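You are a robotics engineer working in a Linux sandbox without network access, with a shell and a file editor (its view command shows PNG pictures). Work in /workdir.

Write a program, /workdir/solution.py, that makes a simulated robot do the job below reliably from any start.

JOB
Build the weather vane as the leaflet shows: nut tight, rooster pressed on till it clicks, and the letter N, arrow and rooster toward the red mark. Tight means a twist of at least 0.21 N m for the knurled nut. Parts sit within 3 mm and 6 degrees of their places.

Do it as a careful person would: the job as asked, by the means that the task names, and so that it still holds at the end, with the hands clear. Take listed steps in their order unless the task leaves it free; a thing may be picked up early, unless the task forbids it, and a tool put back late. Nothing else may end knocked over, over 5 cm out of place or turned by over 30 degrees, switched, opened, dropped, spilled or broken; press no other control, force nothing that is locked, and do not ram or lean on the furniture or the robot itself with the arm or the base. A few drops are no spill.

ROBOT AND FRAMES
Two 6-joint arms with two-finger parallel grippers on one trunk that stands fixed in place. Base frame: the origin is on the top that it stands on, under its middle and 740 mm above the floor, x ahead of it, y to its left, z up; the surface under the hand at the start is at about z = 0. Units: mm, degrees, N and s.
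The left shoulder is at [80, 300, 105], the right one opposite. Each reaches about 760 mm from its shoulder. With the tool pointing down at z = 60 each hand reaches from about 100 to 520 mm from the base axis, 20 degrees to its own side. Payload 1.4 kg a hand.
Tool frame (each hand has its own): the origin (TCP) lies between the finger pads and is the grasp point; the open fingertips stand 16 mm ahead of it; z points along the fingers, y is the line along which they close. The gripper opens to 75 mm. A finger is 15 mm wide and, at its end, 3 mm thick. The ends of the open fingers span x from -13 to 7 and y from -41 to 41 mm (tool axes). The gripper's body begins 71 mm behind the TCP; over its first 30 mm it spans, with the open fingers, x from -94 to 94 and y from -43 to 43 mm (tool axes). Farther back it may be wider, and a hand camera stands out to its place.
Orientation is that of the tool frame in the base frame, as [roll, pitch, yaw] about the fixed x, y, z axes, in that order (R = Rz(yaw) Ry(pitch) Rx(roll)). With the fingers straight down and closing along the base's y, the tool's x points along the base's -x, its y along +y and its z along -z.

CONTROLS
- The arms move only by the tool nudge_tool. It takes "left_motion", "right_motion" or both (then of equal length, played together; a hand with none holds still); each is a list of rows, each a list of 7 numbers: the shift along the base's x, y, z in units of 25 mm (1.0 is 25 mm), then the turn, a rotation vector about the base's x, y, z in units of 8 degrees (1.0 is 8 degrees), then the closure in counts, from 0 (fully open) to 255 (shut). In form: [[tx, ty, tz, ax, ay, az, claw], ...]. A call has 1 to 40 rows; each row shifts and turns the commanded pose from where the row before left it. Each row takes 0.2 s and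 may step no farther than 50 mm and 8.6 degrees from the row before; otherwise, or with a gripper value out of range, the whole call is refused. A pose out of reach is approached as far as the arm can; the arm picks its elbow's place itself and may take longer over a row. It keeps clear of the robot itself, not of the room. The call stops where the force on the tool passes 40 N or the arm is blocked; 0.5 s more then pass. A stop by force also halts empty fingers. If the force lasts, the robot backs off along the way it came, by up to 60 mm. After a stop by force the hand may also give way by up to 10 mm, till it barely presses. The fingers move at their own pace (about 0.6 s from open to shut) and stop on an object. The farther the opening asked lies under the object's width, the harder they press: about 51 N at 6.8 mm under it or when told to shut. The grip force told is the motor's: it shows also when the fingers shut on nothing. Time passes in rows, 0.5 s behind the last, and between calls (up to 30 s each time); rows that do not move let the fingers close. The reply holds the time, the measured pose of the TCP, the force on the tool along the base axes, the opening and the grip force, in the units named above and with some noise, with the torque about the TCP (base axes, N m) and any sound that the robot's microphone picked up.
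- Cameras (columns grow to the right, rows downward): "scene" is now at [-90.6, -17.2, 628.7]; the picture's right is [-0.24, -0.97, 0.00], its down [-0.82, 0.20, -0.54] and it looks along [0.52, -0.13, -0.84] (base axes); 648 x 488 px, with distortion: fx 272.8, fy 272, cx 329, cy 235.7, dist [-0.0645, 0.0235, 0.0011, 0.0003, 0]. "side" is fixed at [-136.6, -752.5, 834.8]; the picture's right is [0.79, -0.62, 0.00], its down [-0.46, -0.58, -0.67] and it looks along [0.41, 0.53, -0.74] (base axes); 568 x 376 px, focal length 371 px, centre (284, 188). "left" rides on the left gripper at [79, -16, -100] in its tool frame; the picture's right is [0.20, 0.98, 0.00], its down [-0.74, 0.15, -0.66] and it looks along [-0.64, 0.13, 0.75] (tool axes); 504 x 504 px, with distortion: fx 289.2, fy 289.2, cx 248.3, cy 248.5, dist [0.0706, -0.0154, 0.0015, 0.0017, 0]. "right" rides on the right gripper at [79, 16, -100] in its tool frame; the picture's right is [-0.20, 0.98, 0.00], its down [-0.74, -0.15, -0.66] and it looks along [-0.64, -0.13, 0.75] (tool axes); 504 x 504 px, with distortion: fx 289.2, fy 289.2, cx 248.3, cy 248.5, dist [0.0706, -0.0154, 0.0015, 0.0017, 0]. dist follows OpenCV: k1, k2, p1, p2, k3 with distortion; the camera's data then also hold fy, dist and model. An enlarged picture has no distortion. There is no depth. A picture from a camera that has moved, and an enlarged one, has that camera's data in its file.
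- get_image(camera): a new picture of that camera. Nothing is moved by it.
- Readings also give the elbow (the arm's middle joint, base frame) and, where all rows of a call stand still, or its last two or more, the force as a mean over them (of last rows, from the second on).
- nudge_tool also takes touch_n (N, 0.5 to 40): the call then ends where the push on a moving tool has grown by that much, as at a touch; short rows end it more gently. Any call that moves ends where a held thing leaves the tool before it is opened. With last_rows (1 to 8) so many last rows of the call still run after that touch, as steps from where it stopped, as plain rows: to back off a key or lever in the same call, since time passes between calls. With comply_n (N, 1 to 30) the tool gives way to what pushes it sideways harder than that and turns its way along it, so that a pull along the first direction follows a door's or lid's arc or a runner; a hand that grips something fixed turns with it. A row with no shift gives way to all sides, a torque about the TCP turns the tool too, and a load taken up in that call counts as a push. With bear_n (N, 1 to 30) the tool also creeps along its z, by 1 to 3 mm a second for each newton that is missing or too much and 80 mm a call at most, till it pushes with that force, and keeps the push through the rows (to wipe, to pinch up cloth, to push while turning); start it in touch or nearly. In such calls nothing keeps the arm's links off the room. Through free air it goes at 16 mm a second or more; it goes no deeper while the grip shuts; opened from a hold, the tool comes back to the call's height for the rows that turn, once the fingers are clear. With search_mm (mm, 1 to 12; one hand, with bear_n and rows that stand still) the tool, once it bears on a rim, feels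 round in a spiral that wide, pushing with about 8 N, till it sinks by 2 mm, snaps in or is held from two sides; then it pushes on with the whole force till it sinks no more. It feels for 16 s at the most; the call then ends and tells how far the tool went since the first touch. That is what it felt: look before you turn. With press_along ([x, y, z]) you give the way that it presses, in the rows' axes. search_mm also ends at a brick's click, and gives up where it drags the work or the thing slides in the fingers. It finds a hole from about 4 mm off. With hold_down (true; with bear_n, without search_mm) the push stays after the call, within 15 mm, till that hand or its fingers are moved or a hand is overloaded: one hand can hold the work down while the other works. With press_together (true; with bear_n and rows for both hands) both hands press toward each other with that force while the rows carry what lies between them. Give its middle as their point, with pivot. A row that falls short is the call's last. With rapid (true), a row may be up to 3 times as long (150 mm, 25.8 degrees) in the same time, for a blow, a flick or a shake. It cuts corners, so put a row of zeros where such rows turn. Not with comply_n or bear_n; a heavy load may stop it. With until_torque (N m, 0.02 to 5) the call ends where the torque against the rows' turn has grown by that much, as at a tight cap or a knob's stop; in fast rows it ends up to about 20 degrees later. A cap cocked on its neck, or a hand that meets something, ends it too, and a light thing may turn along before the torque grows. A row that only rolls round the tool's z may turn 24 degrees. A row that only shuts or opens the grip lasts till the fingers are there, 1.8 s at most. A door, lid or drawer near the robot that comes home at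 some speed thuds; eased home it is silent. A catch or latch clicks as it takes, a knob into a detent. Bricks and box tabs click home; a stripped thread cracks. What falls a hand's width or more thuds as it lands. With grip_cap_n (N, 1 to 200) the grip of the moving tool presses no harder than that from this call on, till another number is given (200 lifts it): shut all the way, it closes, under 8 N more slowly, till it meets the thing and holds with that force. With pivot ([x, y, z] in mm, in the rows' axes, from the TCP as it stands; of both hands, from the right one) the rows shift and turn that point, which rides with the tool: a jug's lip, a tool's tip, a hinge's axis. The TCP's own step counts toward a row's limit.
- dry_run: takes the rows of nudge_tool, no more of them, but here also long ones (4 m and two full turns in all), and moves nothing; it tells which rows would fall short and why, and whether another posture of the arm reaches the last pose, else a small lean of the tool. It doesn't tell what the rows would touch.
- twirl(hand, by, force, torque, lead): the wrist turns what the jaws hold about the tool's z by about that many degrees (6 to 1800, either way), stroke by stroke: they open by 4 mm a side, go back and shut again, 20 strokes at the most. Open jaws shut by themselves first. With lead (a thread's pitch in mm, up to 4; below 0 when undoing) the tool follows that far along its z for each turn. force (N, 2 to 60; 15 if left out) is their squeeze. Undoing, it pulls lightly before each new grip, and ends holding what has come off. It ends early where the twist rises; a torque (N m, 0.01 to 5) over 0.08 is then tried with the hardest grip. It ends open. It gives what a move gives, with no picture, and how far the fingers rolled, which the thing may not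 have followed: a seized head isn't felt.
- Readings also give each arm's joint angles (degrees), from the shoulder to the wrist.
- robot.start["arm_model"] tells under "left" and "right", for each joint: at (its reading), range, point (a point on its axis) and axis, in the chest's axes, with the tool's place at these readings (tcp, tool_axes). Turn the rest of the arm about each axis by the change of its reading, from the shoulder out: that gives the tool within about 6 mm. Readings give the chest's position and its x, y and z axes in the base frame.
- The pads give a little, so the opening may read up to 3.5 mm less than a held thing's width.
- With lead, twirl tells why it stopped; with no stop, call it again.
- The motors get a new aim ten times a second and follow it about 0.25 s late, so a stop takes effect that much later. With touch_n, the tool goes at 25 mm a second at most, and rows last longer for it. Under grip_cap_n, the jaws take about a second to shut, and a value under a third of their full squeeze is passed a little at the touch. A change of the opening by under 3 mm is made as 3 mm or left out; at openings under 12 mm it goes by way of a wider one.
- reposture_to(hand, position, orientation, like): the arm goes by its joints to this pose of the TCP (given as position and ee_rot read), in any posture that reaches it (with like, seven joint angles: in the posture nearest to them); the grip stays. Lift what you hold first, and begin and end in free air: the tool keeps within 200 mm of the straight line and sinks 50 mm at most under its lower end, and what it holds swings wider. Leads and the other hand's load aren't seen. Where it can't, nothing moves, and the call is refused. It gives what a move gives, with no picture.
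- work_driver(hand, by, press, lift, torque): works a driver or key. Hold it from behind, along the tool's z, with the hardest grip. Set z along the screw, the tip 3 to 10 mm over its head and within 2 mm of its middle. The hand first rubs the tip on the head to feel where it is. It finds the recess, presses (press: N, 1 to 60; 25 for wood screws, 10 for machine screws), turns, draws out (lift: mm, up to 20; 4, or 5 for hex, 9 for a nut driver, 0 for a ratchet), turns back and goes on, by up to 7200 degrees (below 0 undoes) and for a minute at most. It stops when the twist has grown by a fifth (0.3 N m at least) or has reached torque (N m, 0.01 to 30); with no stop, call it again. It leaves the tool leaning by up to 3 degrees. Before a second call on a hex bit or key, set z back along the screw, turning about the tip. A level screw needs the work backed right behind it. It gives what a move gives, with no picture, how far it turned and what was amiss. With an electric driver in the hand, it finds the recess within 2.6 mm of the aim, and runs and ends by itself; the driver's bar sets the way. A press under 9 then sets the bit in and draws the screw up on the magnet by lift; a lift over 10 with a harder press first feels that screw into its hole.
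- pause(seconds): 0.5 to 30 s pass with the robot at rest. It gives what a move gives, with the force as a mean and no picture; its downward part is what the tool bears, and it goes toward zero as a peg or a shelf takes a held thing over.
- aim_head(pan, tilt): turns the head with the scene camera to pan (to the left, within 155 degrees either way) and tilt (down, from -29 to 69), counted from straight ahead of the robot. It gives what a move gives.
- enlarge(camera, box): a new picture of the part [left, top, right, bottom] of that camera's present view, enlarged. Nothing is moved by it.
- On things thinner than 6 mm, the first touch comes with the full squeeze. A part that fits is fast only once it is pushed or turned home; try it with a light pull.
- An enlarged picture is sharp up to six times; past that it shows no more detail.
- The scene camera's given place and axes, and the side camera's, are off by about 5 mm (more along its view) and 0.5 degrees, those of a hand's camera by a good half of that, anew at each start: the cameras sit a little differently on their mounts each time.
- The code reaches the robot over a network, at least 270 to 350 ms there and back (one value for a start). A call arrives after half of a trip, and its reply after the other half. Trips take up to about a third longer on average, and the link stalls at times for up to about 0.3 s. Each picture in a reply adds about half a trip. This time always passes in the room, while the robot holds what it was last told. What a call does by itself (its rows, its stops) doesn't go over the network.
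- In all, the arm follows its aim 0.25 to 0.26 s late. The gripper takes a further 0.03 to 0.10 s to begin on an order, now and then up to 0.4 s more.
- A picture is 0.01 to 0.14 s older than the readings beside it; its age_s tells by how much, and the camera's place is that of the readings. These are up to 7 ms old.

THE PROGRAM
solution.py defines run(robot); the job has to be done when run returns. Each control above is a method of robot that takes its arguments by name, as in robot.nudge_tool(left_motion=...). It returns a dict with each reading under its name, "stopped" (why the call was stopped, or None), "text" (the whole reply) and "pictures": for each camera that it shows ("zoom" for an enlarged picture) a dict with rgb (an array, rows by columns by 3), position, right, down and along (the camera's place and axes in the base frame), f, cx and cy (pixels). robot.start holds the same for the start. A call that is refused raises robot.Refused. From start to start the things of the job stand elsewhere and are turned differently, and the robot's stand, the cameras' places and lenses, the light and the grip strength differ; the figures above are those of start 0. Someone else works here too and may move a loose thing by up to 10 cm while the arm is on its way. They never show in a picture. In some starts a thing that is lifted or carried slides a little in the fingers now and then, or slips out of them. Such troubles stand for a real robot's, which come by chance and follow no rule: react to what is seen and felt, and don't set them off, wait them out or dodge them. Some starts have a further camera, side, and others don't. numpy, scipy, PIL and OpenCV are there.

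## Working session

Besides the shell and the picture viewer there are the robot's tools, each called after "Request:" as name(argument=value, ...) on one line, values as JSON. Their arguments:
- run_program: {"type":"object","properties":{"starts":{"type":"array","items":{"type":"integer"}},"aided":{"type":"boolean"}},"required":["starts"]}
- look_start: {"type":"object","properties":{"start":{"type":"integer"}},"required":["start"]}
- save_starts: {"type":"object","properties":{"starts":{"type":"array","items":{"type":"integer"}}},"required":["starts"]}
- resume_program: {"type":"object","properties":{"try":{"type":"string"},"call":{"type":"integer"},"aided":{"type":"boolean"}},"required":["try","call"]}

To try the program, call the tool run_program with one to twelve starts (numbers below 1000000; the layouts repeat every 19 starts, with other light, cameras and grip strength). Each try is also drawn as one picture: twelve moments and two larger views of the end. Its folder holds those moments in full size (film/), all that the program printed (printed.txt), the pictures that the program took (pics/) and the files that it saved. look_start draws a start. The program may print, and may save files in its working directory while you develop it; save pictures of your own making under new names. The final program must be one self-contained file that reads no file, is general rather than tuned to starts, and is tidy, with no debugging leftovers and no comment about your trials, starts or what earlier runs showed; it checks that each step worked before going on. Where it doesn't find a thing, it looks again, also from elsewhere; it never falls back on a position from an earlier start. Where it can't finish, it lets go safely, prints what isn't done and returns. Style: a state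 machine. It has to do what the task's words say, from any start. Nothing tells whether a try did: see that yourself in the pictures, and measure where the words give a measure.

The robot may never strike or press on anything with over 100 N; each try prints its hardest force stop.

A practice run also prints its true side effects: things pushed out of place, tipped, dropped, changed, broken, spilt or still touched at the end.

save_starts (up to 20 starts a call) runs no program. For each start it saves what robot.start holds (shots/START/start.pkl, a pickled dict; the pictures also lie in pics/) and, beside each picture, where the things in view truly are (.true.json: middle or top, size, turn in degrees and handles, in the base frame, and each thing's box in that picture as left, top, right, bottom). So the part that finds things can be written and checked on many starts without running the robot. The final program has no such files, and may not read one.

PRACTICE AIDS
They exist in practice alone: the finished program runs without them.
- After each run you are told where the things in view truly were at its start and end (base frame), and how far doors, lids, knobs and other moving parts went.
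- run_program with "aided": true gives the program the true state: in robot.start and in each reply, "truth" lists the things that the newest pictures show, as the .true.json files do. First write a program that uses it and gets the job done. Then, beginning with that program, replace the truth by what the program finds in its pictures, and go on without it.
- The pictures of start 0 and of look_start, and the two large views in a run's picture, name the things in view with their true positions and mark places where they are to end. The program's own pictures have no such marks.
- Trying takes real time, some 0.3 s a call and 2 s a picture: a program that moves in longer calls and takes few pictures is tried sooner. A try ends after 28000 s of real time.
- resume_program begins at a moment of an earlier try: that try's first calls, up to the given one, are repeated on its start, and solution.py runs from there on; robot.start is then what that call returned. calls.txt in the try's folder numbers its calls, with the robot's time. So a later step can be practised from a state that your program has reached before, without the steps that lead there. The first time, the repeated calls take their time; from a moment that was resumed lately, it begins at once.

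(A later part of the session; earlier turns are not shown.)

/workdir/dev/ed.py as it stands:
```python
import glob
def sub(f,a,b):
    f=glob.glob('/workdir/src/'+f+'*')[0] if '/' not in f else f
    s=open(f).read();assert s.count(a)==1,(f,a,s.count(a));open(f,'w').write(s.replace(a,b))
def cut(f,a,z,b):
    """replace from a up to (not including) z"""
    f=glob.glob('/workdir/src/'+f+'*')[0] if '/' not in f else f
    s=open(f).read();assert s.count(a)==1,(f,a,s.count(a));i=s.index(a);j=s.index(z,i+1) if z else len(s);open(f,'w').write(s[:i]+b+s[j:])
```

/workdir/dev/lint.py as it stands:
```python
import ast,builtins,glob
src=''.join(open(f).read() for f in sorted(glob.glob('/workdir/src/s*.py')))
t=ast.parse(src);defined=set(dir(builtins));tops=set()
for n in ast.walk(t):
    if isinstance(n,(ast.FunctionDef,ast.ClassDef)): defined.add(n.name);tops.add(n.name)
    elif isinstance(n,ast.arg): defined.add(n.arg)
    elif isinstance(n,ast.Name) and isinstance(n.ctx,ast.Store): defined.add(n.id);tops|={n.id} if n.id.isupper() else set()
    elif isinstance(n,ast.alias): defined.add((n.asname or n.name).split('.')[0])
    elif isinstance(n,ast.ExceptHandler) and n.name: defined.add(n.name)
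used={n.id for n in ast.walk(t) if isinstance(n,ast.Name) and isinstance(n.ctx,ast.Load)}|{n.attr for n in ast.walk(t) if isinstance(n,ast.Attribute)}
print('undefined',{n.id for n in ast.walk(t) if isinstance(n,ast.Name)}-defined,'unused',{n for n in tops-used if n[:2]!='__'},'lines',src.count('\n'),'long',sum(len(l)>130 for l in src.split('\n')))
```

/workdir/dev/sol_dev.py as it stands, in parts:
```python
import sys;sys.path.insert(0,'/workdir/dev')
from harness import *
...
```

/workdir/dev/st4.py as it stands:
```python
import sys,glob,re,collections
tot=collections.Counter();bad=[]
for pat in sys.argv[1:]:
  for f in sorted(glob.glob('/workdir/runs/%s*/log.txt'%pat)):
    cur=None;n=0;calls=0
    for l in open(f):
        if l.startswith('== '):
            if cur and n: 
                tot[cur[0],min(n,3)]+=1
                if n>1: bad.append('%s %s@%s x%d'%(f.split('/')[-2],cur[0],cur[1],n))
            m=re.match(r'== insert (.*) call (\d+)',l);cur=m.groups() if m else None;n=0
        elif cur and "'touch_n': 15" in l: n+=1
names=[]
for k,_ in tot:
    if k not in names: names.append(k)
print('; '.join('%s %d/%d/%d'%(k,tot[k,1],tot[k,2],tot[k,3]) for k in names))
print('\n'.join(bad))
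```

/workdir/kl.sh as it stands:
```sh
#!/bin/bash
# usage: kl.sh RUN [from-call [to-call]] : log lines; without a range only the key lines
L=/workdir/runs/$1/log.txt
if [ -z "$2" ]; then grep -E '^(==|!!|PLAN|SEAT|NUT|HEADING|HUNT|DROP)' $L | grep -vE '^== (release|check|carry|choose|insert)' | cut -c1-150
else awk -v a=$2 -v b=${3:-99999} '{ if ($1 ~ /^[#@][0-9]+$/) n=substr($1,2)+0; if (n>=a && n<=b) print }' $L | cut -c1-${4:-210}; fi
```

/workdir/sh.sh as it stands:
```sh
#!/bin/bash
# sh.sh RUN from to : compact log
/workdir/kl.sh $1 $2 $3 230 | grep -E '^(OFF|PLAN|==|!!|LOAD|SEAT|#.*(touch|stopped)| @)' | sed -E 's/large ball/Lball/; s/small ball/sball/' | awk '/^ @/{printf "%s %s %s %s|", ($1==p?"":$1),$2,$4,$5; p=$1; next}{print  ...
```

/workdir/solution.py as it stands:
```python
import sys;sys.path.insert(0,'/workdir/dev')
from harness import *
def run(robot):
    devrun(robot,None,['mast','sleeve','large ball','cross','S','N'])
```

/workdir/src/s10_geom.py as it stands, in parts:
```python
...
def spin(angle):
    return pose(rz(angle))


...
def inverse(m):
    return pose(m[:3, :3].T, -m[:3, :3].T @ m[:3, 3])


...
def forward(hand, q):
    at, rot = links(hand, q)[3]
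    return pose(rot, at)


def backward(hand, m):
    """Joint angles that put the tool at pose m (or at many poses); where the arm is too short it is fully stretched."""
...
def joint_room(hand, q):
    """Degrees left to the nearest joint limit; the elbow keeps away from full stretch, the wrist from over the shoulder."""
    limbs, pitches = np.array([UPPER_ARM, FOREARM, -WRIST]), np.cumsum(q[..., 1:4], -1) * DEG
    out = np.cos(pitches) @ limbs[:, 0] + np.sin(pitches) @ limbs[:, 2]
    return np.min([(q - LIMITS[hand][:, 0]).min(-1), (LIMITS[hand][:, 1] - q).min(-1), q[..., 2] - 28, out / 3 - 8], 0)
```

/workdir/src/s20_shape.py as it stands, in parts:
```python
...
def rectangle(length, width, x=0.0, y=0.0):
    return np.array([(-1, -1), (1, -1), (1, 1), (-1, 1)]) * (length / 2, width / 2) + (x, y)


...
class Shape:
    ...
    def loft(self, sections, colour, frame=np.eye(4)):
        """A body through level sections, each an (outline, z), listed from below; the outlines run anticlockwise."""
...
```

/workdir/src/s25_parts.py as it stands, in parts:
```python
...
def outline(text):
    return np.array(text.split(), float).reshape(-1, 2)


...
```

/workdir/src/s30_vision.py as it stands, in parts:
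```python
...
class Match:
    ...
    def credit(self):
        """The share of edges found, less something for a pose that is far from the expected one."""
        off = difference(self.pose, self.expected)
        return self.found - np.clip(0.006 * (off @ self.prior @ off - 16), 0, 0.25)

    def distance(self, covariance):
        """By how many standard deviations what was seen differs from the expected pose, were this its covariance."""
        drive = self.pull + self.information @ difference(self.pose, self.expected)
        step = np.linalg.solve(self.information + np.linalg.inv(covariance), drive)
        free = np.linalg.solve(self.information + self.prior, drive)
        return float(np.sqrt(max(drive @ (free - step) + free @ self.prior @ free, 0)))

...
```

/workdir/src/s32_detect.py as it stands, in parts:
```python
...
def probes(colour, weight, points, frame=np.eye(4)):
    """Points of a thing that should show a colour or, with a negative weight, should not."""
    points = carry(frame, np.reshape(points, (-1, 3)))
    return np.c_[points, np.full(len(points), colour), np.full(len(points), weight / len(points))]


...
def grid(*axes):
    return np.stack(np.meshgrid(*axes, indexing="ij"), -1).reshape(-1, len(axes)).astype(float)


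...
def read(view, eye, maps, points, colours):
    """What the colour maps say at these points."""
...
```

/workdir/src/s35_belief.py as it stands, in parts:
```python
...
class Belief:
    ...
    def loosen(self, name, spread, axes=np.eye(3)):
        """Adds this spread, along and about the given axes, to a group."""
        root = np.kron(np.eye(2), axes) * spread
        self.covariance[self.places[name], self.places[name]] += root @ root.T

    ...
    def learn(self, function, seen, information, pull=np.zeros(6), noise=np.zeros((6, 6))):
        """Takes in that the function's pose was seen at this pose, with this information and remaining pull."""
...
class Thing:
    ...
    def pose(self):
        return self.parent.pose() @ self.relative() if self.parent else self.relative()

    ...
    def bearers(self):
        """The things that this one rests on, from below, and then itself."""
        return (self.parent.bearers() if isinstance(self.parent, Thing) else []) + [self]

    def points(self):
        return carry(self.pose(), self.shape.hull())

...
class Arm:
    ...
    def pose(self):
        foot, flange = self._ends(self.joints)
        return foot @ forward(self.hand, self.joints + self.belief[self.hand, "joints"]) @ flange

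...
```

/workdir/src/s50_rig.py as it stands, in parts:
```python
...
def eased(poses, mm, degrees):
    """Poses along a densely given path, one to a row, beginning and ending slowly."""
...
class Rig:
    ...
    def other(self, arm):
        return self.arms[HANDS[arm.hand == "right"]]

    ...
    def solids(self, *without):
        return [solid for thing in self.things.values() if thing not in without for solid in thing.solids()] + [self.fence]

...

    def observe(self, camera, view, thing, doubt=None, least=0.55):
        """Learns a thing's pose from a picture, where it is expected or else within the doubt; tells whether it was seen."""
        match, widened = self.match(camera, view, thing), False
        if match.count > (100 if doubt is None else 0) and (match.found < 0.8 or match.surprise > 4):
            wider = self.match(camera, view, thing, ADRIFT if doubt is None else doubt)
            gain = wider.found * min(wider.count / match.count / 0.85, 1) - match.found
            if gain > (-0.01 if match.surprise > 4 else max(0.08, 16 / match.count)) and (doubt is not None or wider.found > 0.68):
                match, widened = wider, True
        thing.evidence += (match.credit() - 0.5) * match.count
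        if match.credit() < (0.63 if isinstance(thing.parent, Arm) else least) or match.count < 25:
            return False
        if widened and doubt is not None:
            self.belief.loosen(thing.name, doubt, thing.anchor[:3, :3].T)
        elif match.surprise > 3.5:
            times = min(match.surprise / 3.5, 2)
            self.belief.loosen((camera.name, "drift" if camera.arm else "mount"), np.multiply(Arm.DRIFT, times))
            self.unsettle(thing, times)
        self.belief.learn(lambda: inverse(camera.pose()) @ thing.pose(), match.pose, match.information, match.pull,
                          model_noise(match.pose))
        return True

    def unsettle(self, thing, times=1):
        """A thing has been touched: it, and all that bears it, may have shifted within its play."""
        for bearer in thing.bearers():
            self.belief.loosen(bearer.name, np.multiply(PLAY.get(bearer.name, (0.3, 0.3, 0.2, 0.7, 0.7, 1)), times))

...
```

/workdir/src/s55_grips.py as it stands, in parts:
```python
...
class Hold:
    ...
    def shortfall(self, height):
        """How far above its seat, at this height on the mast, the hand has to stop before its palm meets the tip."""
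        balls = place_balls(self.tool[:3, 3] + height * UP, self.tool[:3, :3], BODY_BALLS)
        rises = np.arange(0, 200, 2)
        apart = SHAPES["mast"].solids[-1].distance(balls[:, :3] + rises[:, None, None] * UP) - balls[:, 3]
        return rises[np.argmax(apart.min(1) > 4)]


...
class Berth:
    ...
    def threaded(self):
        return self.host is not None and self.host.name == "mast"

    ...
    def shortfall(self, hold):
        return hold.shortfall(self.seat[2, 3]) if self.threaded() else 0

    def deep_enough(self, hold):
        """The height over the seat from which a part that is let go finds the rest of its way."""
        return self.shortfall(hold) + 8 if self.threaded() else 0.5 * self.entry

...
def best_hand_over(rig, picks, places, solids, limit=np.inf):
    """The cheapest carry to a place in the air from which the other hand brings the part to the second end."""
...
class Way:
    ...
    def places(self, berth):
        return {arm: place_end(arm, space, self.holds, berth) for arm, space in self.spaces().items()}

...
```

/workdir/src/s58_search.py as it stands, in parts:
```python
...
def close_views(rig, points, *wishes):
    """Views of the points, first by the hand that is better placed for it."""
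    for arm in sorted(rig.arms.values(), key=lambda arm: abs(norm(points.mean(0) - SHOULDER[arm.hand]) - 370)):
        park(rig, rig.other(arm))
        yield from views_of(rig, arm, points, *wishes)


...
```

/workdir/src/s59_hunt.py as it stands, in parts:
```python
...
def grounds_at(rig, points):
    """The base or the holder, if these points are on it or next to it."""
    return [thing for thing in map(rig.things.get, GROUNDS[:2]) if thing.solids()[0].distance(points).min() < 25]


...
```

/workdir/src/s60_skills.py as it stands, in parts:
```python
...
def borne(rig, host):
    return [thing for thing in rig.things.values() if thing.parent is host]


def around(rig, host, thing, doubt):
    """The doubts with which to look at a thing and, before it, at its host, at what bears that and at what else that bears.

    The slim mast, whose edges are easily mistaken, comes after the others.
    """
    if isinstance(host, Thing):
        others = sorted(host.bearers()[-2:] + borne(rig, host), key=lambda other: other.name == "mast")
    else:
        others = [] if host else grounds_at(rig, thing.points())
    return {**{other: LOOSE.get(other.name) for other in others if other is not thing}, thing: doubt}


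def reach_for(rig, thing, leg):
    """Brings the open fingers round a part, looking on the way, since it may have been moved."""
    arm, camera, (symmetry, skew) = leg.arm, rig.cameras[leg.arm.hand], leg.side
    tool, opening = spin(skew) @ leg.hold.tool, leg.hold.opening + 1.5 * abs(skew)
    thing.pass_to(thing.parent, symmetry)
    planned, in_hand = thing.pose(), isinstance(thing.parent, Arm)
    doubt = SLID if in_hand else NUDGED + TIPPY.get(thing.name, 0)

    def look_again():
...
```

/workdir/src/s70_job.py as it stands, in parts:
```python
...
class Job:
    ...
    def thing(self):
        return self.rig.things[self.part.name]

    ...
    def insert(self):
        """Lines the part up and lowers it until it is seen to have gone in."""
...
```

View /workdir/v/a.png

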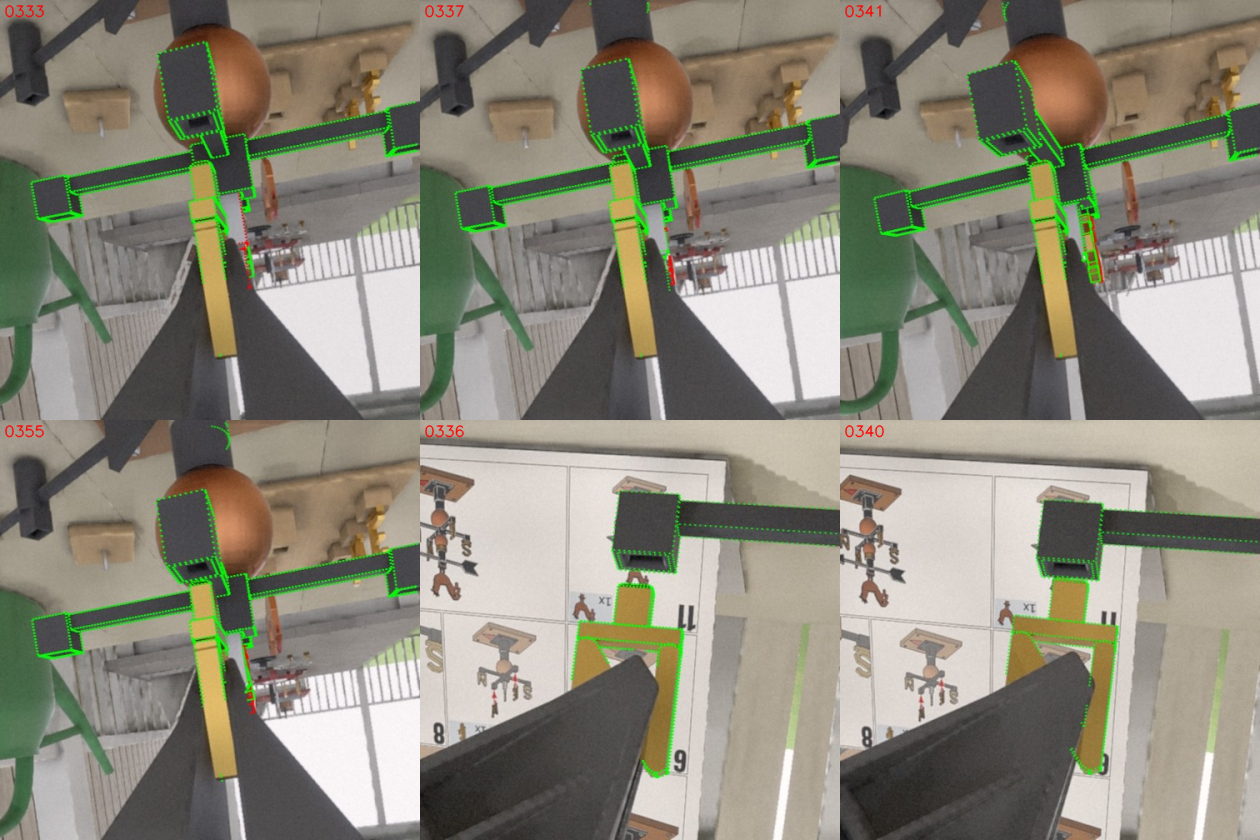

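```bash
cd /workdir && cat > /tmp/e.py <<'E'
import sys;sys.path.insert(0,'/workdir/dev')
from ed import *
cut('s50','    def observe(self','        self.belief.learn(lambda: inverse(camera.pose()) @ thing.pose()','''    def observe(self, camera, view, thing, doubt=None, least=0.55):
        """Learns a thing's pose from a picture, where it is expected or else within the doubt; tells whether it was seen.

        A thing that cannot have moved is believed to be off its place only if it shows plainly there.
        """
        match, movable, widened = self.match(camera, view, thing), doubt is not None and doubt is not ADRIFT, False
        if doubt is not None and match.count and (match.found < 0.8 or match.surprise > 4):
            wider = self.match(camera, view, thing, doubt)
            gain = wider.found * min(wider.count / match.count / 0.85, 1) - match.found
            if gain > (-0.01 if match.surprise > 4 else max(0.08, 16 / match.count)) and (movable or wider.plain()):
                match, widened = wider, True
        thing.evidence += (match.credit() - 0.5) * match.count
        if match.credit() < (0.63 if isinstance(thing.parent, Arm) else least) or match.count < 25:
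            return False
        if widened and movable:
            self.belief.loosen(thing.name, doubt, thing.anchor[:3, :3].T)
        elif match.surprise > 3.5:
            if not (movable or match.plain()):
                return False
            times = min(match.surprise / 3.5, 2)
            self.belief.loosen((camera.name, "drift" if camera.arm else "mount"), np.multiply(Arm.DRIFT, times))
            self.unsettle(thing, times)
''')
sub('s30','''    def distance(self, covariance):''','''    def plain(self):
        """Whether so many edges fit so well that it cannot be chance."""
        return self.count > 100 and self.found > 0.68

    def distance(self, covariance):''')
cut('s60','def around(','def reach_for','''def around(rig, host, thing, doubt):
    """The doubts with which to look at a thing and, before it, at its host, at what bears that and at what else that bears."""
    others = host.bearers()[-2:] + borne(rig, host) if isinstance(host, Thing) else [] if host else grounds_at(rig, thing.points())
    doubts = {other: LOOSE.get(other.name, ADRIFT if other is host else None) for other in others if other is not thing}
    return {**doubts, thing: doubt}


''')
sub('s55','''        return self.shortfall(hold) + 8 if self.threaded() else 0.5 * self.entry''','''        if self.threaded():
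            return max(self.shortfall(hold) + 8, min(self.entry - 24, 45) * SHAPES[hold.name].round)
        return 0.5 * self.entry''')
E
python3 /tmp/e.py; python3 dev/lint.py; grep -n "None" src/s58* src/s59* src/s65* | grep -n "look\|observe\|doubts"; cat src/s59_hunt.py
```

```text
undefined set() unused set() lines 2968 long 11
2:src/s58_search.py:18:def look(rig, camera, doubts, around=None, margin=8, least=0.55):
3:src/s58_search.py:20:    view = rig.picture(camera, np.vstack([thing.points() for thing in doubts]) if around is None else around, margin)
8:src/s58_search.py:108:                if obstacle or look(rig, camera, {thing: None}, margin=25, least=least):
13:src/s59_hunt.py:135:        if look(rig, camera, {thing: None}, margin=20) or not rig.in_view(camera, thing):
16:src/s65_turn.py:53:        doubts = {self.mast: None, self.rig.things["small ball"]: None, self.nut: ASKEW}
17:src/s65_turn.py:101:        doubts = {self.mast.parent: None, cross: SWUNG / 3, **dict.fromkeys(borne(rig, cross))}
# ---------------------------------------------------------------- finding a part that has fallen or been moved

GROUNDS = ("base", "holder", "stand")  # flat things on which a part may come to lie
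LYING = np.array([2, 2, 3, 3, 3, 3])


def grounds_at(rig, points):
    """The base or the holder, if these points are on it or next to it."""
    return [thing for thing in map(rig.things.get, GROUNDS[:2]) if thing.solids()[0].distance(points).min() < 25]


def open_pixels(rig, view, eye):
    """Which pixels of a picture may show a lost part."""
    return uncovered(view, eye, rig.faces(*(rig.things[name] for name in GROUNDS)))


def blots(rig, camera, part, near, tried):
    """Places within reach where a picture shows the part's colour and nothing is known to be, each with its worth."""
    view, eye, base = rig.picture(camera), camera.pose(), SHAPES["base"].faces
    alike = base if part.colour == COPPER else base[base[..., 2].max(1) > 15]
    free = open_pixels(rig, view, eye) & uncovered(view, eye, carry(rig.things["base"].pose(), alike))
    free = cv2.erode(free, np.ones((5, 5), np.uint8))
    spots = grid(range(-100, 750, 4), range(-900, 900, 4), 12)
    maps, bare = colour_maps(view, eye, free), uncovered(view, eye, rig.faces())
    shown = read(view, eye, (maps > 0) * free, spots, part.colour) * (shoulder_distance(spots) < REACH + 60)
    shown *= outside(STAND + rig.things["leaflet"].solids() + rig.things["can"].solids(), spots)
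    density, off_table = (cv2.GaussianBlur(values.reshape(-1, 450).astype(np.float32), (0, 0), blur).ravel() for values, blur in
                          ((shown, part.size / 10), (read(view, eye, (maps < 0) * bare, spots, TABLE), 15)))
    worth = np.minimum(density * 4, 0.5) + density / 4 - norm((spots - near)[:, :2]) / 1000 - 2 * np.maximum(off_table - 0.25, 0)
    worth[density < 0.02] = -np.inf
    for spot in tried:
        worth[norm(spots - spot) < part.size + 10] -= 0.4
    while worth.max() > -1:
        close = norm(spots - spots[worth.argmax()]) < 1.5 * part.size + 15
        yield worth.max(), np.average(spots[close], 0, shown[close] + 1e-6)
        worth[close] = -np.inf


class Site:
    """Pictures of the place where a part seems to lie, sampled at the cells of a box so that many poses can be tried."""

    def __init__(self, part, spot):
        self.part, self.shape, self.sights = part, SHAPES[part.name], []
        self.cell, self.spot = np.clip(part.size / 11, 2, 4.5), np.r_[spot[:2], 0]
        self.reach, self.rise = int((24 + 0.55 * part.size) / self.cell), int(32 / self.cell)
        self.points = self.shape.hull(3)
        self.middle = (self.points.min(0) + self.points.max(0)) / 2
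        self.marks = self.middle + part.size * np.diag([not self.shape.round, not self.shape.round, 1])
        self.span = int(norm(self.points - self.middle).max() / self.cell) + 3
        self.extent = self.spot + circle(self.reach * self.cell + part.size, 15)
        self.sparse, stride = copy.copy(self.shape), len(self.shape.sharp) // 120 + 1
        self.sparse.sharp, self.sparse.smooth = self.shape.sharp[::stride], self.shape.smooth[::stride]

    def add(self, view, eye, faces, free):
        """Notes for each cell and each of twelve directions how much this picture looks like an edge of the part there."""
        side = np.arange(-self.reach - self.span, self.reach + self.span + 1)
        cells = grid(np.arange(-3, 2 * self.span + self.rise), side, side)[:, ::-1] * self.cell + self.spot
        wide = np.ones((2 * int(0.6 * self.cell * view.focal[0] / norm(eye[:3, 3] - self.spot)) + 1,) * 2, np.uint8)
        colour = cv2.dilate(colour_maps(view, eye, free)[self.part.colour], wide, iterations=2)
        maps = [(cv2.dilate(response * free, wide) * (0.75 + 0.25 * colour) - 0.25) * free for response in view.responses(1)]
        volume = (read(view, eye, np.array(maps), cells, slice(None)) * 100).astype(np.int8).reshape(12, -1, len(side), len(side))
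        windows = np.lib.stride_tricks.sliding_window_view(volume, (self.rise, *[2 * self.reach + 1] * 2), (1, 2, 3))
        self.sights.append((view, inverse(eye), carry(inverse(eye), faces), windows))

    def best_place(self, rot):
        """The score and the pose of the part's best place when it is turned like this."""
        where, total = pose(rot, self.spot - np.r_[(rot @ self.middle)[:2], (self.points @ rot[2]).min()]), 0
        for _, eye, _, windows in self.sights:
            points, normals, _, _ = self.sparse.outline_from(inverse(eye @ where)[:3, 3])
            x, y = (eye[:2, :3] @ rot) @ normals.T
            cells = np.round((carry(where, points) - self.spot) / self.cell).astype(int) + (self.span, self.span, 3)
            total += windows[(np.round(np.arctan2(y, x) / DEG / 15).astype(int) % 12, *cells.T[::-1])].sum(0, np.int16)
        z, y, x = np.unravel_index(total.argmax(), total.shape)
        return total.max(), shift(*np.array([x - self.reach, y - self.reach, z]) * self.cell) @ where

    def guesses(self, random):
        """Likely poses, the best first: turns are drawn, mostly near the natural rests, and then near the best so far."""
        rests = np.array([rest[:3, :3] for rest in self.part.rests + [np.eye(4)]])
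        rots, found = rz(random.uniform(0, 360, 1500)) @ rests[random.integers(len(rests), size=1500)], []
        spread = random.choice((3, 12, 25, 80), (1500, 1))
        for count, repeats, step in ((100, 7, 7), (40, 10, 3), (8, 0, 0)):
            rots = Rotation.from_rotvec(random.normal(size=(len(rots), 3)) * spread * DEG).as_matrix() @ rots
            ranked, found = sorted(found + [self.best_place(rot) for rot in rots], key=lambda entry: -entry[0]), []
            marks = np.zeros((0, 3, 3))
            for score, where in ranked:
                if len(found) < count and (norm(marks - carry(where, self.marks)).max(1) > 2.5 * self.cell).all():
                    found.append((score, where))
                    marks = np.vstack([marks, [carry(where, self.marks)]])
            rots, spread = np.repeat([where[:3, :3] for _, where in found], repeats, 0), step
        return [where for _, where in found]

    def fit(self, where):
        """The evidence for a pose in all the pictures, the share of its edges that are found, and the refined pose."""
        covariance, matches = np.diag(np.square([self.cell] * 3 + [4, 4, 4])), []
        for view, eye, faces, _ in self.sights:
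            turn = np.kron(np.eye(2), eye[:3, :3])
            mine, noise = turn @ covariance @ turn.T, np.diag(np.square([1, 1, 1, 0.5, 0.5, 0.5]))
            matches.append(match := Match(view, self.shape, eye @ where, mine + noise, faces))
            where = moved(where, turn.T @ mine @ np.linalg.solve(mine + noise, difference(match.pose, eye @ where)))
            gain = mine @ np.linalg.solve(np.eye(6) + match.information @ (mine + noise), match.information)
            covariance = turn.T @ (mine - gain @ mine) @ turn
        found, counts = np.array([(match.found, match.count) for match in matches]).T
        return (found - 0.5) @ counts, found @ counts / (counts.sum() + 10), where

    def best(self, random):
        """The share of edges found, and the pose, for the way of lying that has the most evidence."""
        return max((self.fit(where) for where in self.guesses(random)), key=lambda fit: fit[0])[1:]


def views_all_round(rig, site):
    """Cameras on a site from several sides; near a shoulder a hand can only look back at it, or the head has to."""
    distance = 170 + site.part.size
    yield from close_views(rig, site.extent, (0, 0, distance + 20), *grid((-55, 55), 20, distance), *grid((-70, 70), -35, distance))
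    for arm in rig.arms.values():
        park(rig, arm)
    yield head_on(rig, site.spot)


def make_sure(rig, part, spot):
    """Looks closely from several sides at a spot; if the part lies there, its pose is known afterwards."""
    thing, site, found = rig.things[part.name], Site(part, spot), 0
    thing.forget()
    thing.suspect(shift(*spot) @ part.rests[0], 1)
    for camera in itertools.islice(views_all_round(rig, site), 3):
        view = rig.picture(camera, site.extent, 0)
        for ground in grounds_at(rig, site.extent):
            rig.observe(camera, view, ground, LOOSE.get(ground.name))
        site.add(view, camera.pose(), rig.faces(), open_pixels(rig, view, camera.pose()))
        if len(site.sights) > 1:
            found, where = site.best(rig.random)
            if found < 0.5:
                break
    if found > 0.6:
        thing.put(None, where, LYING)
        if look(rig, camera, {thing: None}, margin=20) or not rig.in_view(camera, thing):
            lies_flat(rig, part)
            rig.fence.admit(where[:3, 3])
            return True
    thing.forget()
    return False


def lies_flat(rig, part):
    """A part that seems to lie on the table in one of its natural ways is taken to do so exactly."""
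    thing = rig.things[part.name]
    where = thing.pose()
    if thing.points()[:, 2].min() < 3.5:
        ups = np.array([(rest @ symmetry)[2, :3] for rest in part.rests for symmetry in part.symmetries])
        up = where[:3, :3] @ ups[np.argmax(ups @ where[2, :3])]
        flat = up[2] > np.cos(3 * DEG) and not (thing.shape.sphere and abs(where[2, 2]) < 0.9)
        if flat:
            middle = thing.points().mean(0)
            where = shift(*middle) @ pose(from_rotvec(np.cross(up, UP) / DEG)) @ shift(*-middle) @ where
        where = shift(z=-carry(where, thing.shape.hull(2))[:, 2].min()) @ where
        rig.belief.learn(thing.pose, where, np.diag([0, 0, 4, flat, flat, 0]))


def hunt(rig, part, near, first):
    """Finds a part that was lost near a place, with the first cameras and then from ever more places."""
    tried, near = [], near * (1, 1, 0)
    rig.things[part.name].forget()
    for count, camera in enumerate(itertools.chain(first, view_from_above(rig, near + circle(90, 10)), all_views(rig, []))):
        for worth, spot in [*itertools.islice(blots(rig, camera, part, near, tried), 2)]:
            if worth > 0.5 - count / 25:
                tried.append(spot)
                if make_sure(rig, part, spot):
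                    return
    raise Trouble(f"the {part.name} is nowhere to be seen")
```

```bash
cd /workdir && awk 'length>130{print FILENAME": "FNR": "$0}' src/*.py; sed -n 1,16p src/s25_parts.py; sed -n 104,127p src/s25_parts.py; sed -n 36,50p src/s32_detect.py; sed -n 112,150p src/s40_plan.py
```

```text
src/s25_parts.py: 10:     "N": outline("-15 5.7 -12 4.3 -9 5.7 -9 30.3 9.6 5.5 12 4.3 15 5.7 15 40.9 12 42.3 9 40.9 9 16.3 -9.6 41.1 -12 42.3 -15 40.9"),
src/s25_parts.py: 110:                     (rectangle(43, 7, -12, side * (gap / 2 + 3)), -19), (rectangle(15, 4, -1, side * (gap / 2 + 1.6)), 16)], BLACK)
src/s32_detect.py: 43:                        probes(WOOD, -3, np.vstack([grid((-100, 30, 70, 180), 45, 0), grid((-195, -110, -40, 45, 125), 240, 0)]), SHEET)),
src/s35_belief.py: 180:         return joint_room(self.hand, backward(self.hand, inverse(foot) @ poses @ inverse(flange)) - self.belief[self.hand, "joints"])
src/s40_plan.py: 123:         vias = start + (goal - start) * random.uniform(0.1, 0.9, (500, 1)) + random.normal(size=(500, 6)) * random.uniform(3, 35, (500, 1))
src/s50_rig.py: 116:             readings += eased([forward(arm.hand, joints) for joints in np.linspace(a, b, int(np.abs(b - a).max() / 3) + 2)], *speed)
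src/s55_grips.py: 126:          awkward=all_round(7.9, (0, 0, 40), (22.1, 64, 19.5, 12), (0, 39, 32, 90), (0, -7, 14, 0), (0, 3, 25.9, 0)), skews=(-8, -4, 4, 8)))}
src/s55_grips.py: 286:     return np.array([tool_pose((x, y * SIDE[hand], z), yaw * SIDE[hand], tilt) @ spin(roll) for x, y, z, yaw, tilt, roll in options])
src/s55_grips.py: 383:         yield from (best_hand_over(self.rig, self.source, self.places(berth), self.solids()) for berth in berths[:12:3] + berths[1:2])
src/s59_hunt.py: 113:     yield from close_views(rig, site.extent, (0, 0, distance + 20), *grid((-55, 55), 20, distance), *grid((-70, 70), -35, distance))
src/s60_skills.py: 17:     others = host.bearers()[-2:] + borne(rig, host) if isinstance(host, Thing) else [] if host else grounds_at(rig, thing.points())
# ---------------------------------------------------------------- the kit, the room and the hand

def outline(text):
    return np.array(text.split(), float).reshape(-1, 2)


LETTER_OUTLINES = {
    "S": outline("""-14.5 13.7 -14.5 10.3 -7 4.7 8.4 4.5 15.2 11.8 11.8 22.7 -5.8 29.1 -7 32.9 -3.1 36.5 4.1 36.5 10.5 32.4
        13.6 33.6 14.2 36.9 6.6 42.4 -6 42.5 -13.6 35.4 -10.3 24.1 6.7 18.2 8.4 13.7 4.8 10 -4.1 10.1 -11.1 15.1"""),
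    "N": outline("-15 5.7 -12 4.3 -9 5.7 -9 30.3 9.6 5.5 12 4.3 15 5.7 15 40.9 12 42.3 9 40.9 9 16.3 -9.6 41.1 -12 42.3 -15 40.9"),
    "W": outline("""-11.8 4.7 -6.2 4.7 0 21.7 6.2 4.7 11.8 4.7 20.2 40.6 17.5 42.6 14.2 41.9 8.4 17.4 2.8 32.4 -2.8 32.4
        -8.4 17.4 -14.2 41.9 -17.5 42.6 -20.2 40.6"""),
    "E": outline("""-13.2 7.6 -11.7 6.1 13.4 6.1 14.8 9.1 13.4 12.1 -7.2 12.1 -7.2 21.6 9.2 21.6 10.5 24.6 9.2 27.6 -7.2 27.6
        -7.2 37.1 13.4 37.1 14.8 40.1 13.4 43.1 -11.7 43.1 -13.2 41.6""")}
ROOSTER_BODY = outline("""-5.6 23.1 10.2 23.1 25.3 33.1 31.3 48.1 30.5 49.2 33.3 79.6 42.7 81.2 32.1 85.5 28.5 90.3
    20.5 89.2 9.6 56.3 -10.4 53.9 -20.8 76.6 -29.2 84.5 -36.4 75.9 -35.2 56 -22.4 39 -19.5 32.2""")
def hand_faces(hand, gap):
    """A slightly generous hull of the hand and its camera, which hides things from other cameras."""
    shape = Shape(100).box(108, 92, -105, -66, BLACK, -42).box(72, 72, -215, -105, BLACK, -44)
    shape.box(34, 34, -118, -84, BLACK, 79, 16 * SIDE[hand]).box(80, 22, -140, -112, BLACK, 28, 8 * SIDE[hand])
    for side in (1, -1):
        shape.loft([(rectangle(108, 28, -42, side * (gap / 2 + 13)), -66), (rectangle(62, 27, -19, side * (gap / 2 + 13)), -45),
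                    (rectangle(43, 7, -12, side * (gap / 2 + 3)), -19), (rectangle(15, 4, -1, side * (gap / 2 + 1.6)), 16)], BLACK)
    return shape.faces


ARM_FACES = (Shape(100).box(95, 95, -60, 310, BLACK).faces, Shape(100).box(95, 85, -45, 280, BLACK, -48).faces,
             Shape(100).box(125, 75, -110, 20, BLACK, 30).faces)
SHAPES = {
    "base": base_shape(), "holder": holder_shape(), "mast": mast_shape(), "cross": cross_shape(),
    "sleeve": Shape(1, True).lathe([(14, 0), (14, 25)], BLACK).bore(9.3, 25, BLACK),
    "large ball": Shape(1, True).ball(28, 50.2, COPPER).bore(9.25, 50.2, COPPER),
    "small ball": Shape(1, True).ball(20, 31.8, COPPER).bore(9.15, 31.8, COPPER),
    "nut": Shape(1, True).lathe([(15.35, 0), (15.35, 14)], BRASS).bore(4.2, 14, BRASS),
    "arrow": arrow_shape(), "rooster": rooster_shape(), **{name: letter_shape(name) for name in LETTER_OUTLINES},
    "can": Shape(50).box(250, 160, 0, 205, GREEN, 20).box(270, 40, 0, 305, GREEN, 20).box(220, 50, 20, 305, GREEN, -205),
    "leaflet": Shape(50).box(430, 305, -20, 5, WOOD, 0, 148, SHEET),
    "stand": Shape(2).box(70, 60, 0, 10, WOOD).lathe([(3, 10), (3, 32)], STEEL)}


    "can": Pattern(GREEN, (0, 0, 100), range(0, 360, 10), 15, probes(GREEN, 2, grid((-85, 0, 85), 0, (10, 70, 140))),
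                   probes(GREEN, 1, grid((-40, 0, 40), (-60, 60), 10)), probes(TABLE, 2, grid((-110, -60, 0, 60, 110), -105, 0)),
                   probes(GREEN, 1, [(-150, 0, 85), (-190, 0, 120), (-230, 0, 165), (20, 0, 285), (130, 0, 150)]),
                   probes(GREEN, -1, [(150, 0, 10), (-150, 0, 10), (-110, 0, 240)])),
    "leaflet": Pattern(WOOD, carry(SHEET, (-150, 212, 0)), range(-180, 0, 2), 5,
                       probes(WOOD, 3, [(-182, 218, 0), (-140, 215, 0), (82, 225, 0), (111, 258, 0), (31, 172, 0), (2, 141, 0),
                                        (102, 58, 0), (142, 58, 0), (102, 32, 0), (142, 32, 0), (-39, 20, 0)], SHEET),
                       probes(WOOD, -3, np.vstack([grid((-100, 30, 70, 180), 45, 0), grid((-195, -110, -40, 45, 125), 240, 0)]), SHEET)),
    "stand": Pattern(WOOD, (0, 0, 10), range(0, 180, 15), 4, probes(WOOD, 2, grid((-27, 0, 27), (-22, 22), 10)),
                     probes(WOOD, -2, circle(56, 5)), probes(COPPER, -1, circle(15, 10)), probes(TABLE, 1, circle(60, 0))),
    "cross": Pattern(BLACK, (0, 0, 12), range(0, 90, 3), 3, probes(BLACK, 2, circle(85, 9, 4)),
                     probes(BLACK, 1, [circle(r, 4, 4) for r in (30, 50, 65)]),
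                     probes(BLACK, -2, [circle(r, 4, 4, 45) for r in (45, 85)])),
    "arrow": Pattern(BLACK, (0, 0, 24), range(0, 360, 3), 3, probes(BLACK, 2, grid((-95, -75, -45, 40, 65, 98, 110), 0, 24)),
                     probes(BLACK, 1, grid((-108, -85, 0), 0, (11, 38))), probes(BLACK, -0.5, grid((75, 125), 0, (8, 41))),

        def free(a, b):
            way = np.linspace(a, b, int(np.abs(b - a).max() / 2) + 2)
            need = np.minimum(*(end + 0.5 * np.abs(way - q).max(1) for end, q in zip(ends, (start, goal))))
            need = np.minimum(need, margin)
            return joint_room(self.hand, way).min() > room and all(
                (self.clearance(way[k::4]) >= need[k::4]).all() for k in (2, 0, 1, 3) if len(way) > k)

        if free(start, goal):
            return [goal]
        random = np.random.default_rng(0)
        vias = start + (goal - start) * random.uniform(0.1, 0.9, (500, 1)) + random.normal(size=(500, 6)) * random.uniform(3, 35, (500, 1))
        vias = vias[joint_room(self.hand, vias) > 6]
        costs = norm(vias - start) + norm(vias - goal) + links(self.hand, vias)[3][0][:, 2] / 4
        for via in vias[np.argsort(costs)][:250]:
            if self.clearance(via)[0] > margin and free(start, via) and free(via, goal):
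                return [via, goal]
        low = np.maximum(LIMITS[self.hand][:, 0] + 6, np.minimum(start, goal) - 50)
        high = np.minimum(LIMITS[self.hand][:, 1] - 6, np.maximum(start, goal) + 50)
        trees = [[start]], [[goal]]
        for turn in range(1200):
            mine, theirs = trees[turn % 2], trees[1 - turn % 2]
            aim = random.uniform(low, high)
            branch = min(mine, key=lambda way: norm(way[-1] - aim))
            new = branch[-1] + (aim - branch[-1]) * min(1, random.uniform(6, 45) / norm(aim - branch[-1]))
            if not free(branch[-1], new):
                continue
            mine.append(branch + [new])
            meeting = min(theirs, key=lambda way: norm(way[-1] - new))
            if free(new, meeting[-1]):
                way = (mine[-1] + meeting[::-1])[::1 if turn % 2 == 0 else -1]
                short = [0]
                while short[-1] < len(way) - 1:
                    short.append(next(k for k in range(len(way) - 1, short[-1], -1)
                                      if k == short[-1] + 1 or free(way[short[-1]], way[k])))
                return [way[k] for k in short[1:]]
        return None
```

```bash
cd /workdir && cat > /tmp/e.py <<'E'
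import sys;sys.path.insert(0,'/workdir/dev')
from ed import *
sub('s25','''outline("-15 5.7 -12 4.3 -9 5.7 -9 30.3 9.6 5.5 12 4.3 15 5.7 15 40.9 12 42.3 9 40.9 9 16.3 -9.6 41.1 -12 42.3 -15 40.9"),''',
'''outline("""-15 5.7 -12 4.3 -9 5.7 -9 30.3 9.6 5.5 12 4.3 15 5.7 15 40.9 12 42.3 9 40.9 9 16.3 -9.6 41.1
        -12 42.3 -15 40.9"""),''')
sub('s25','''        shape.loft([(rectangle(108, 28, -42, side * (gap / 2 + 13)), -66), (rectangle(62, 27, -19, side * (gap / 2 + 13)), -45),
                    (rectangle(43, 7, -12, side * (gap / 2 + 3)), -19), (rectangle(15, 4, -1, side * (gap / 2 + 1.6)), 16)], BLACK)''',
'''        sections = (108, 28, -42, 13, -66), (62, 27, -19, 13, -45), (43, 7, -12, 3, -19), (15, 4, -1, 1.6, 16)
        shape.loft([(rectangle(length, width, x, side * (gap / 2 + y)), z) for length, width, x, y, z in sections], BLACK)''')
sub('s32','''probes(WOOD, -3, np.vstack([grid((-100, 30, 70, 180), 45, 0), grid((-195, -110, -40, 45, 125), 240, 0)]), SHEET)),''',
'''probes(WOOD, -3, np.vstack([grid((-100, 30, 70, 180), 45, 0),
                                                   grid((-195, -110, -40, 45, 125), 240, 0)]), SHEET)),''')
sub('s35','''        return joint_room(self.hand, backward(self.hand, inverse(foot) @ poses @ inverse(flange)) - self.belief[self.hand, "joints"])''',
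'''        joints = backward(self.hand, inverse(foot) @ poses @ inverse(flange))
        return joint_room(self.hand, joints - self.belief[self.hand, "joints"])''')
sub('s40','''        vias = start + (goal - start) * random.uniform(0.1, 0.9, (500, 1)) + random.normal(size=(500, 6)) * random.uniform(3, 35, (500, 1))
''','''        vias = start + (goal - start) * random.uniform(0.1, 0.9, (500, 1))
        vias += random.normal(size=(500, 6)) * random.uniform(3, 35, (500, 1))
''')
sub('s50','''            readings += eased([forward(arm.hand, joints) for joints in np.linspace(a, b, int(np.abs(b - a).max() / 3) + 2)], *speed)''',
'''            postures = np.linspace(a, b, int(np.abs(b - a).max() / 3) + 2)
            readings += eased([forward(arm.hand, joints) for joints in postures], *speed)''')
sub('s55','''(0, -7, 14, 0), (0, 3, 25.9, 0)), skews=(-8, -4, 4, 8)))}''','''(0, -7, 14, 0), (0, 3, 25.9, 0)),
         skews=(-8, -4, 4, 8)))}''')
sub('s55','''@ spin(roll) for x, y, z, yaw, tilt, roll in options])''','''@ spin(roll)
                     for x, y, z, yaw, tilt, roll in options])''')
sub('s55','''        yield from (best_hand_over(self.rig, self.source, self.places(berth), self.solids()) for berth in berths[:12:3] + berths[1:2])
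''','''        for berth in berths[:12:3] + berths[1:2]:
            yield best_hand_over(self.rig, self.source, self.places(berth), self.solids())
''')
sub('s59','''    yield from close_views(rig, site.extent, (0, 0, distance + 20), *grid((-55, 55), 20, distance), *grid((-70, 70), -35, distance))''',
'''    wishes = (0, 0, distance + 20), *grid((-55, 55), 20, distance), *grid((-70, 70), -35, distance)
    yield from close_views(rig, site.extent, *wishes)''')
sub('s60','''    others = host.bearers()[-2:] + borne(rig, host) if isinstance(host, Thing) else [] if host else grounds_at(rig, thing.points())
''','''    if isinstance(host, Thing):
        others = host.bearers()[-2:] + borne(rig, host)
    else:
        others = [] if host else grounds_at(rig, thing.points())
''')
E
python3 /tmp/e.py; python3 dev/lint.py; cat > dev/final.sh <<'E'
#!/bin/bash
cd /workdir && cat src/s*.py > solution.py && python3 -c "import ast,sys;ast.parse(open('solution.py').read())" && python3 -c "import time;t=time.time();import solution;print('import %.1fs'%(time.time()-t))"; rm -rf __pycache__
E
chmod +x dev/final.sh; dev/final.sh; cp -r src src_bak8; rm -rf src_bak[1-5]
```

```text
undefined set() unused set() lines 2980 long 0
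import 1.1s
```

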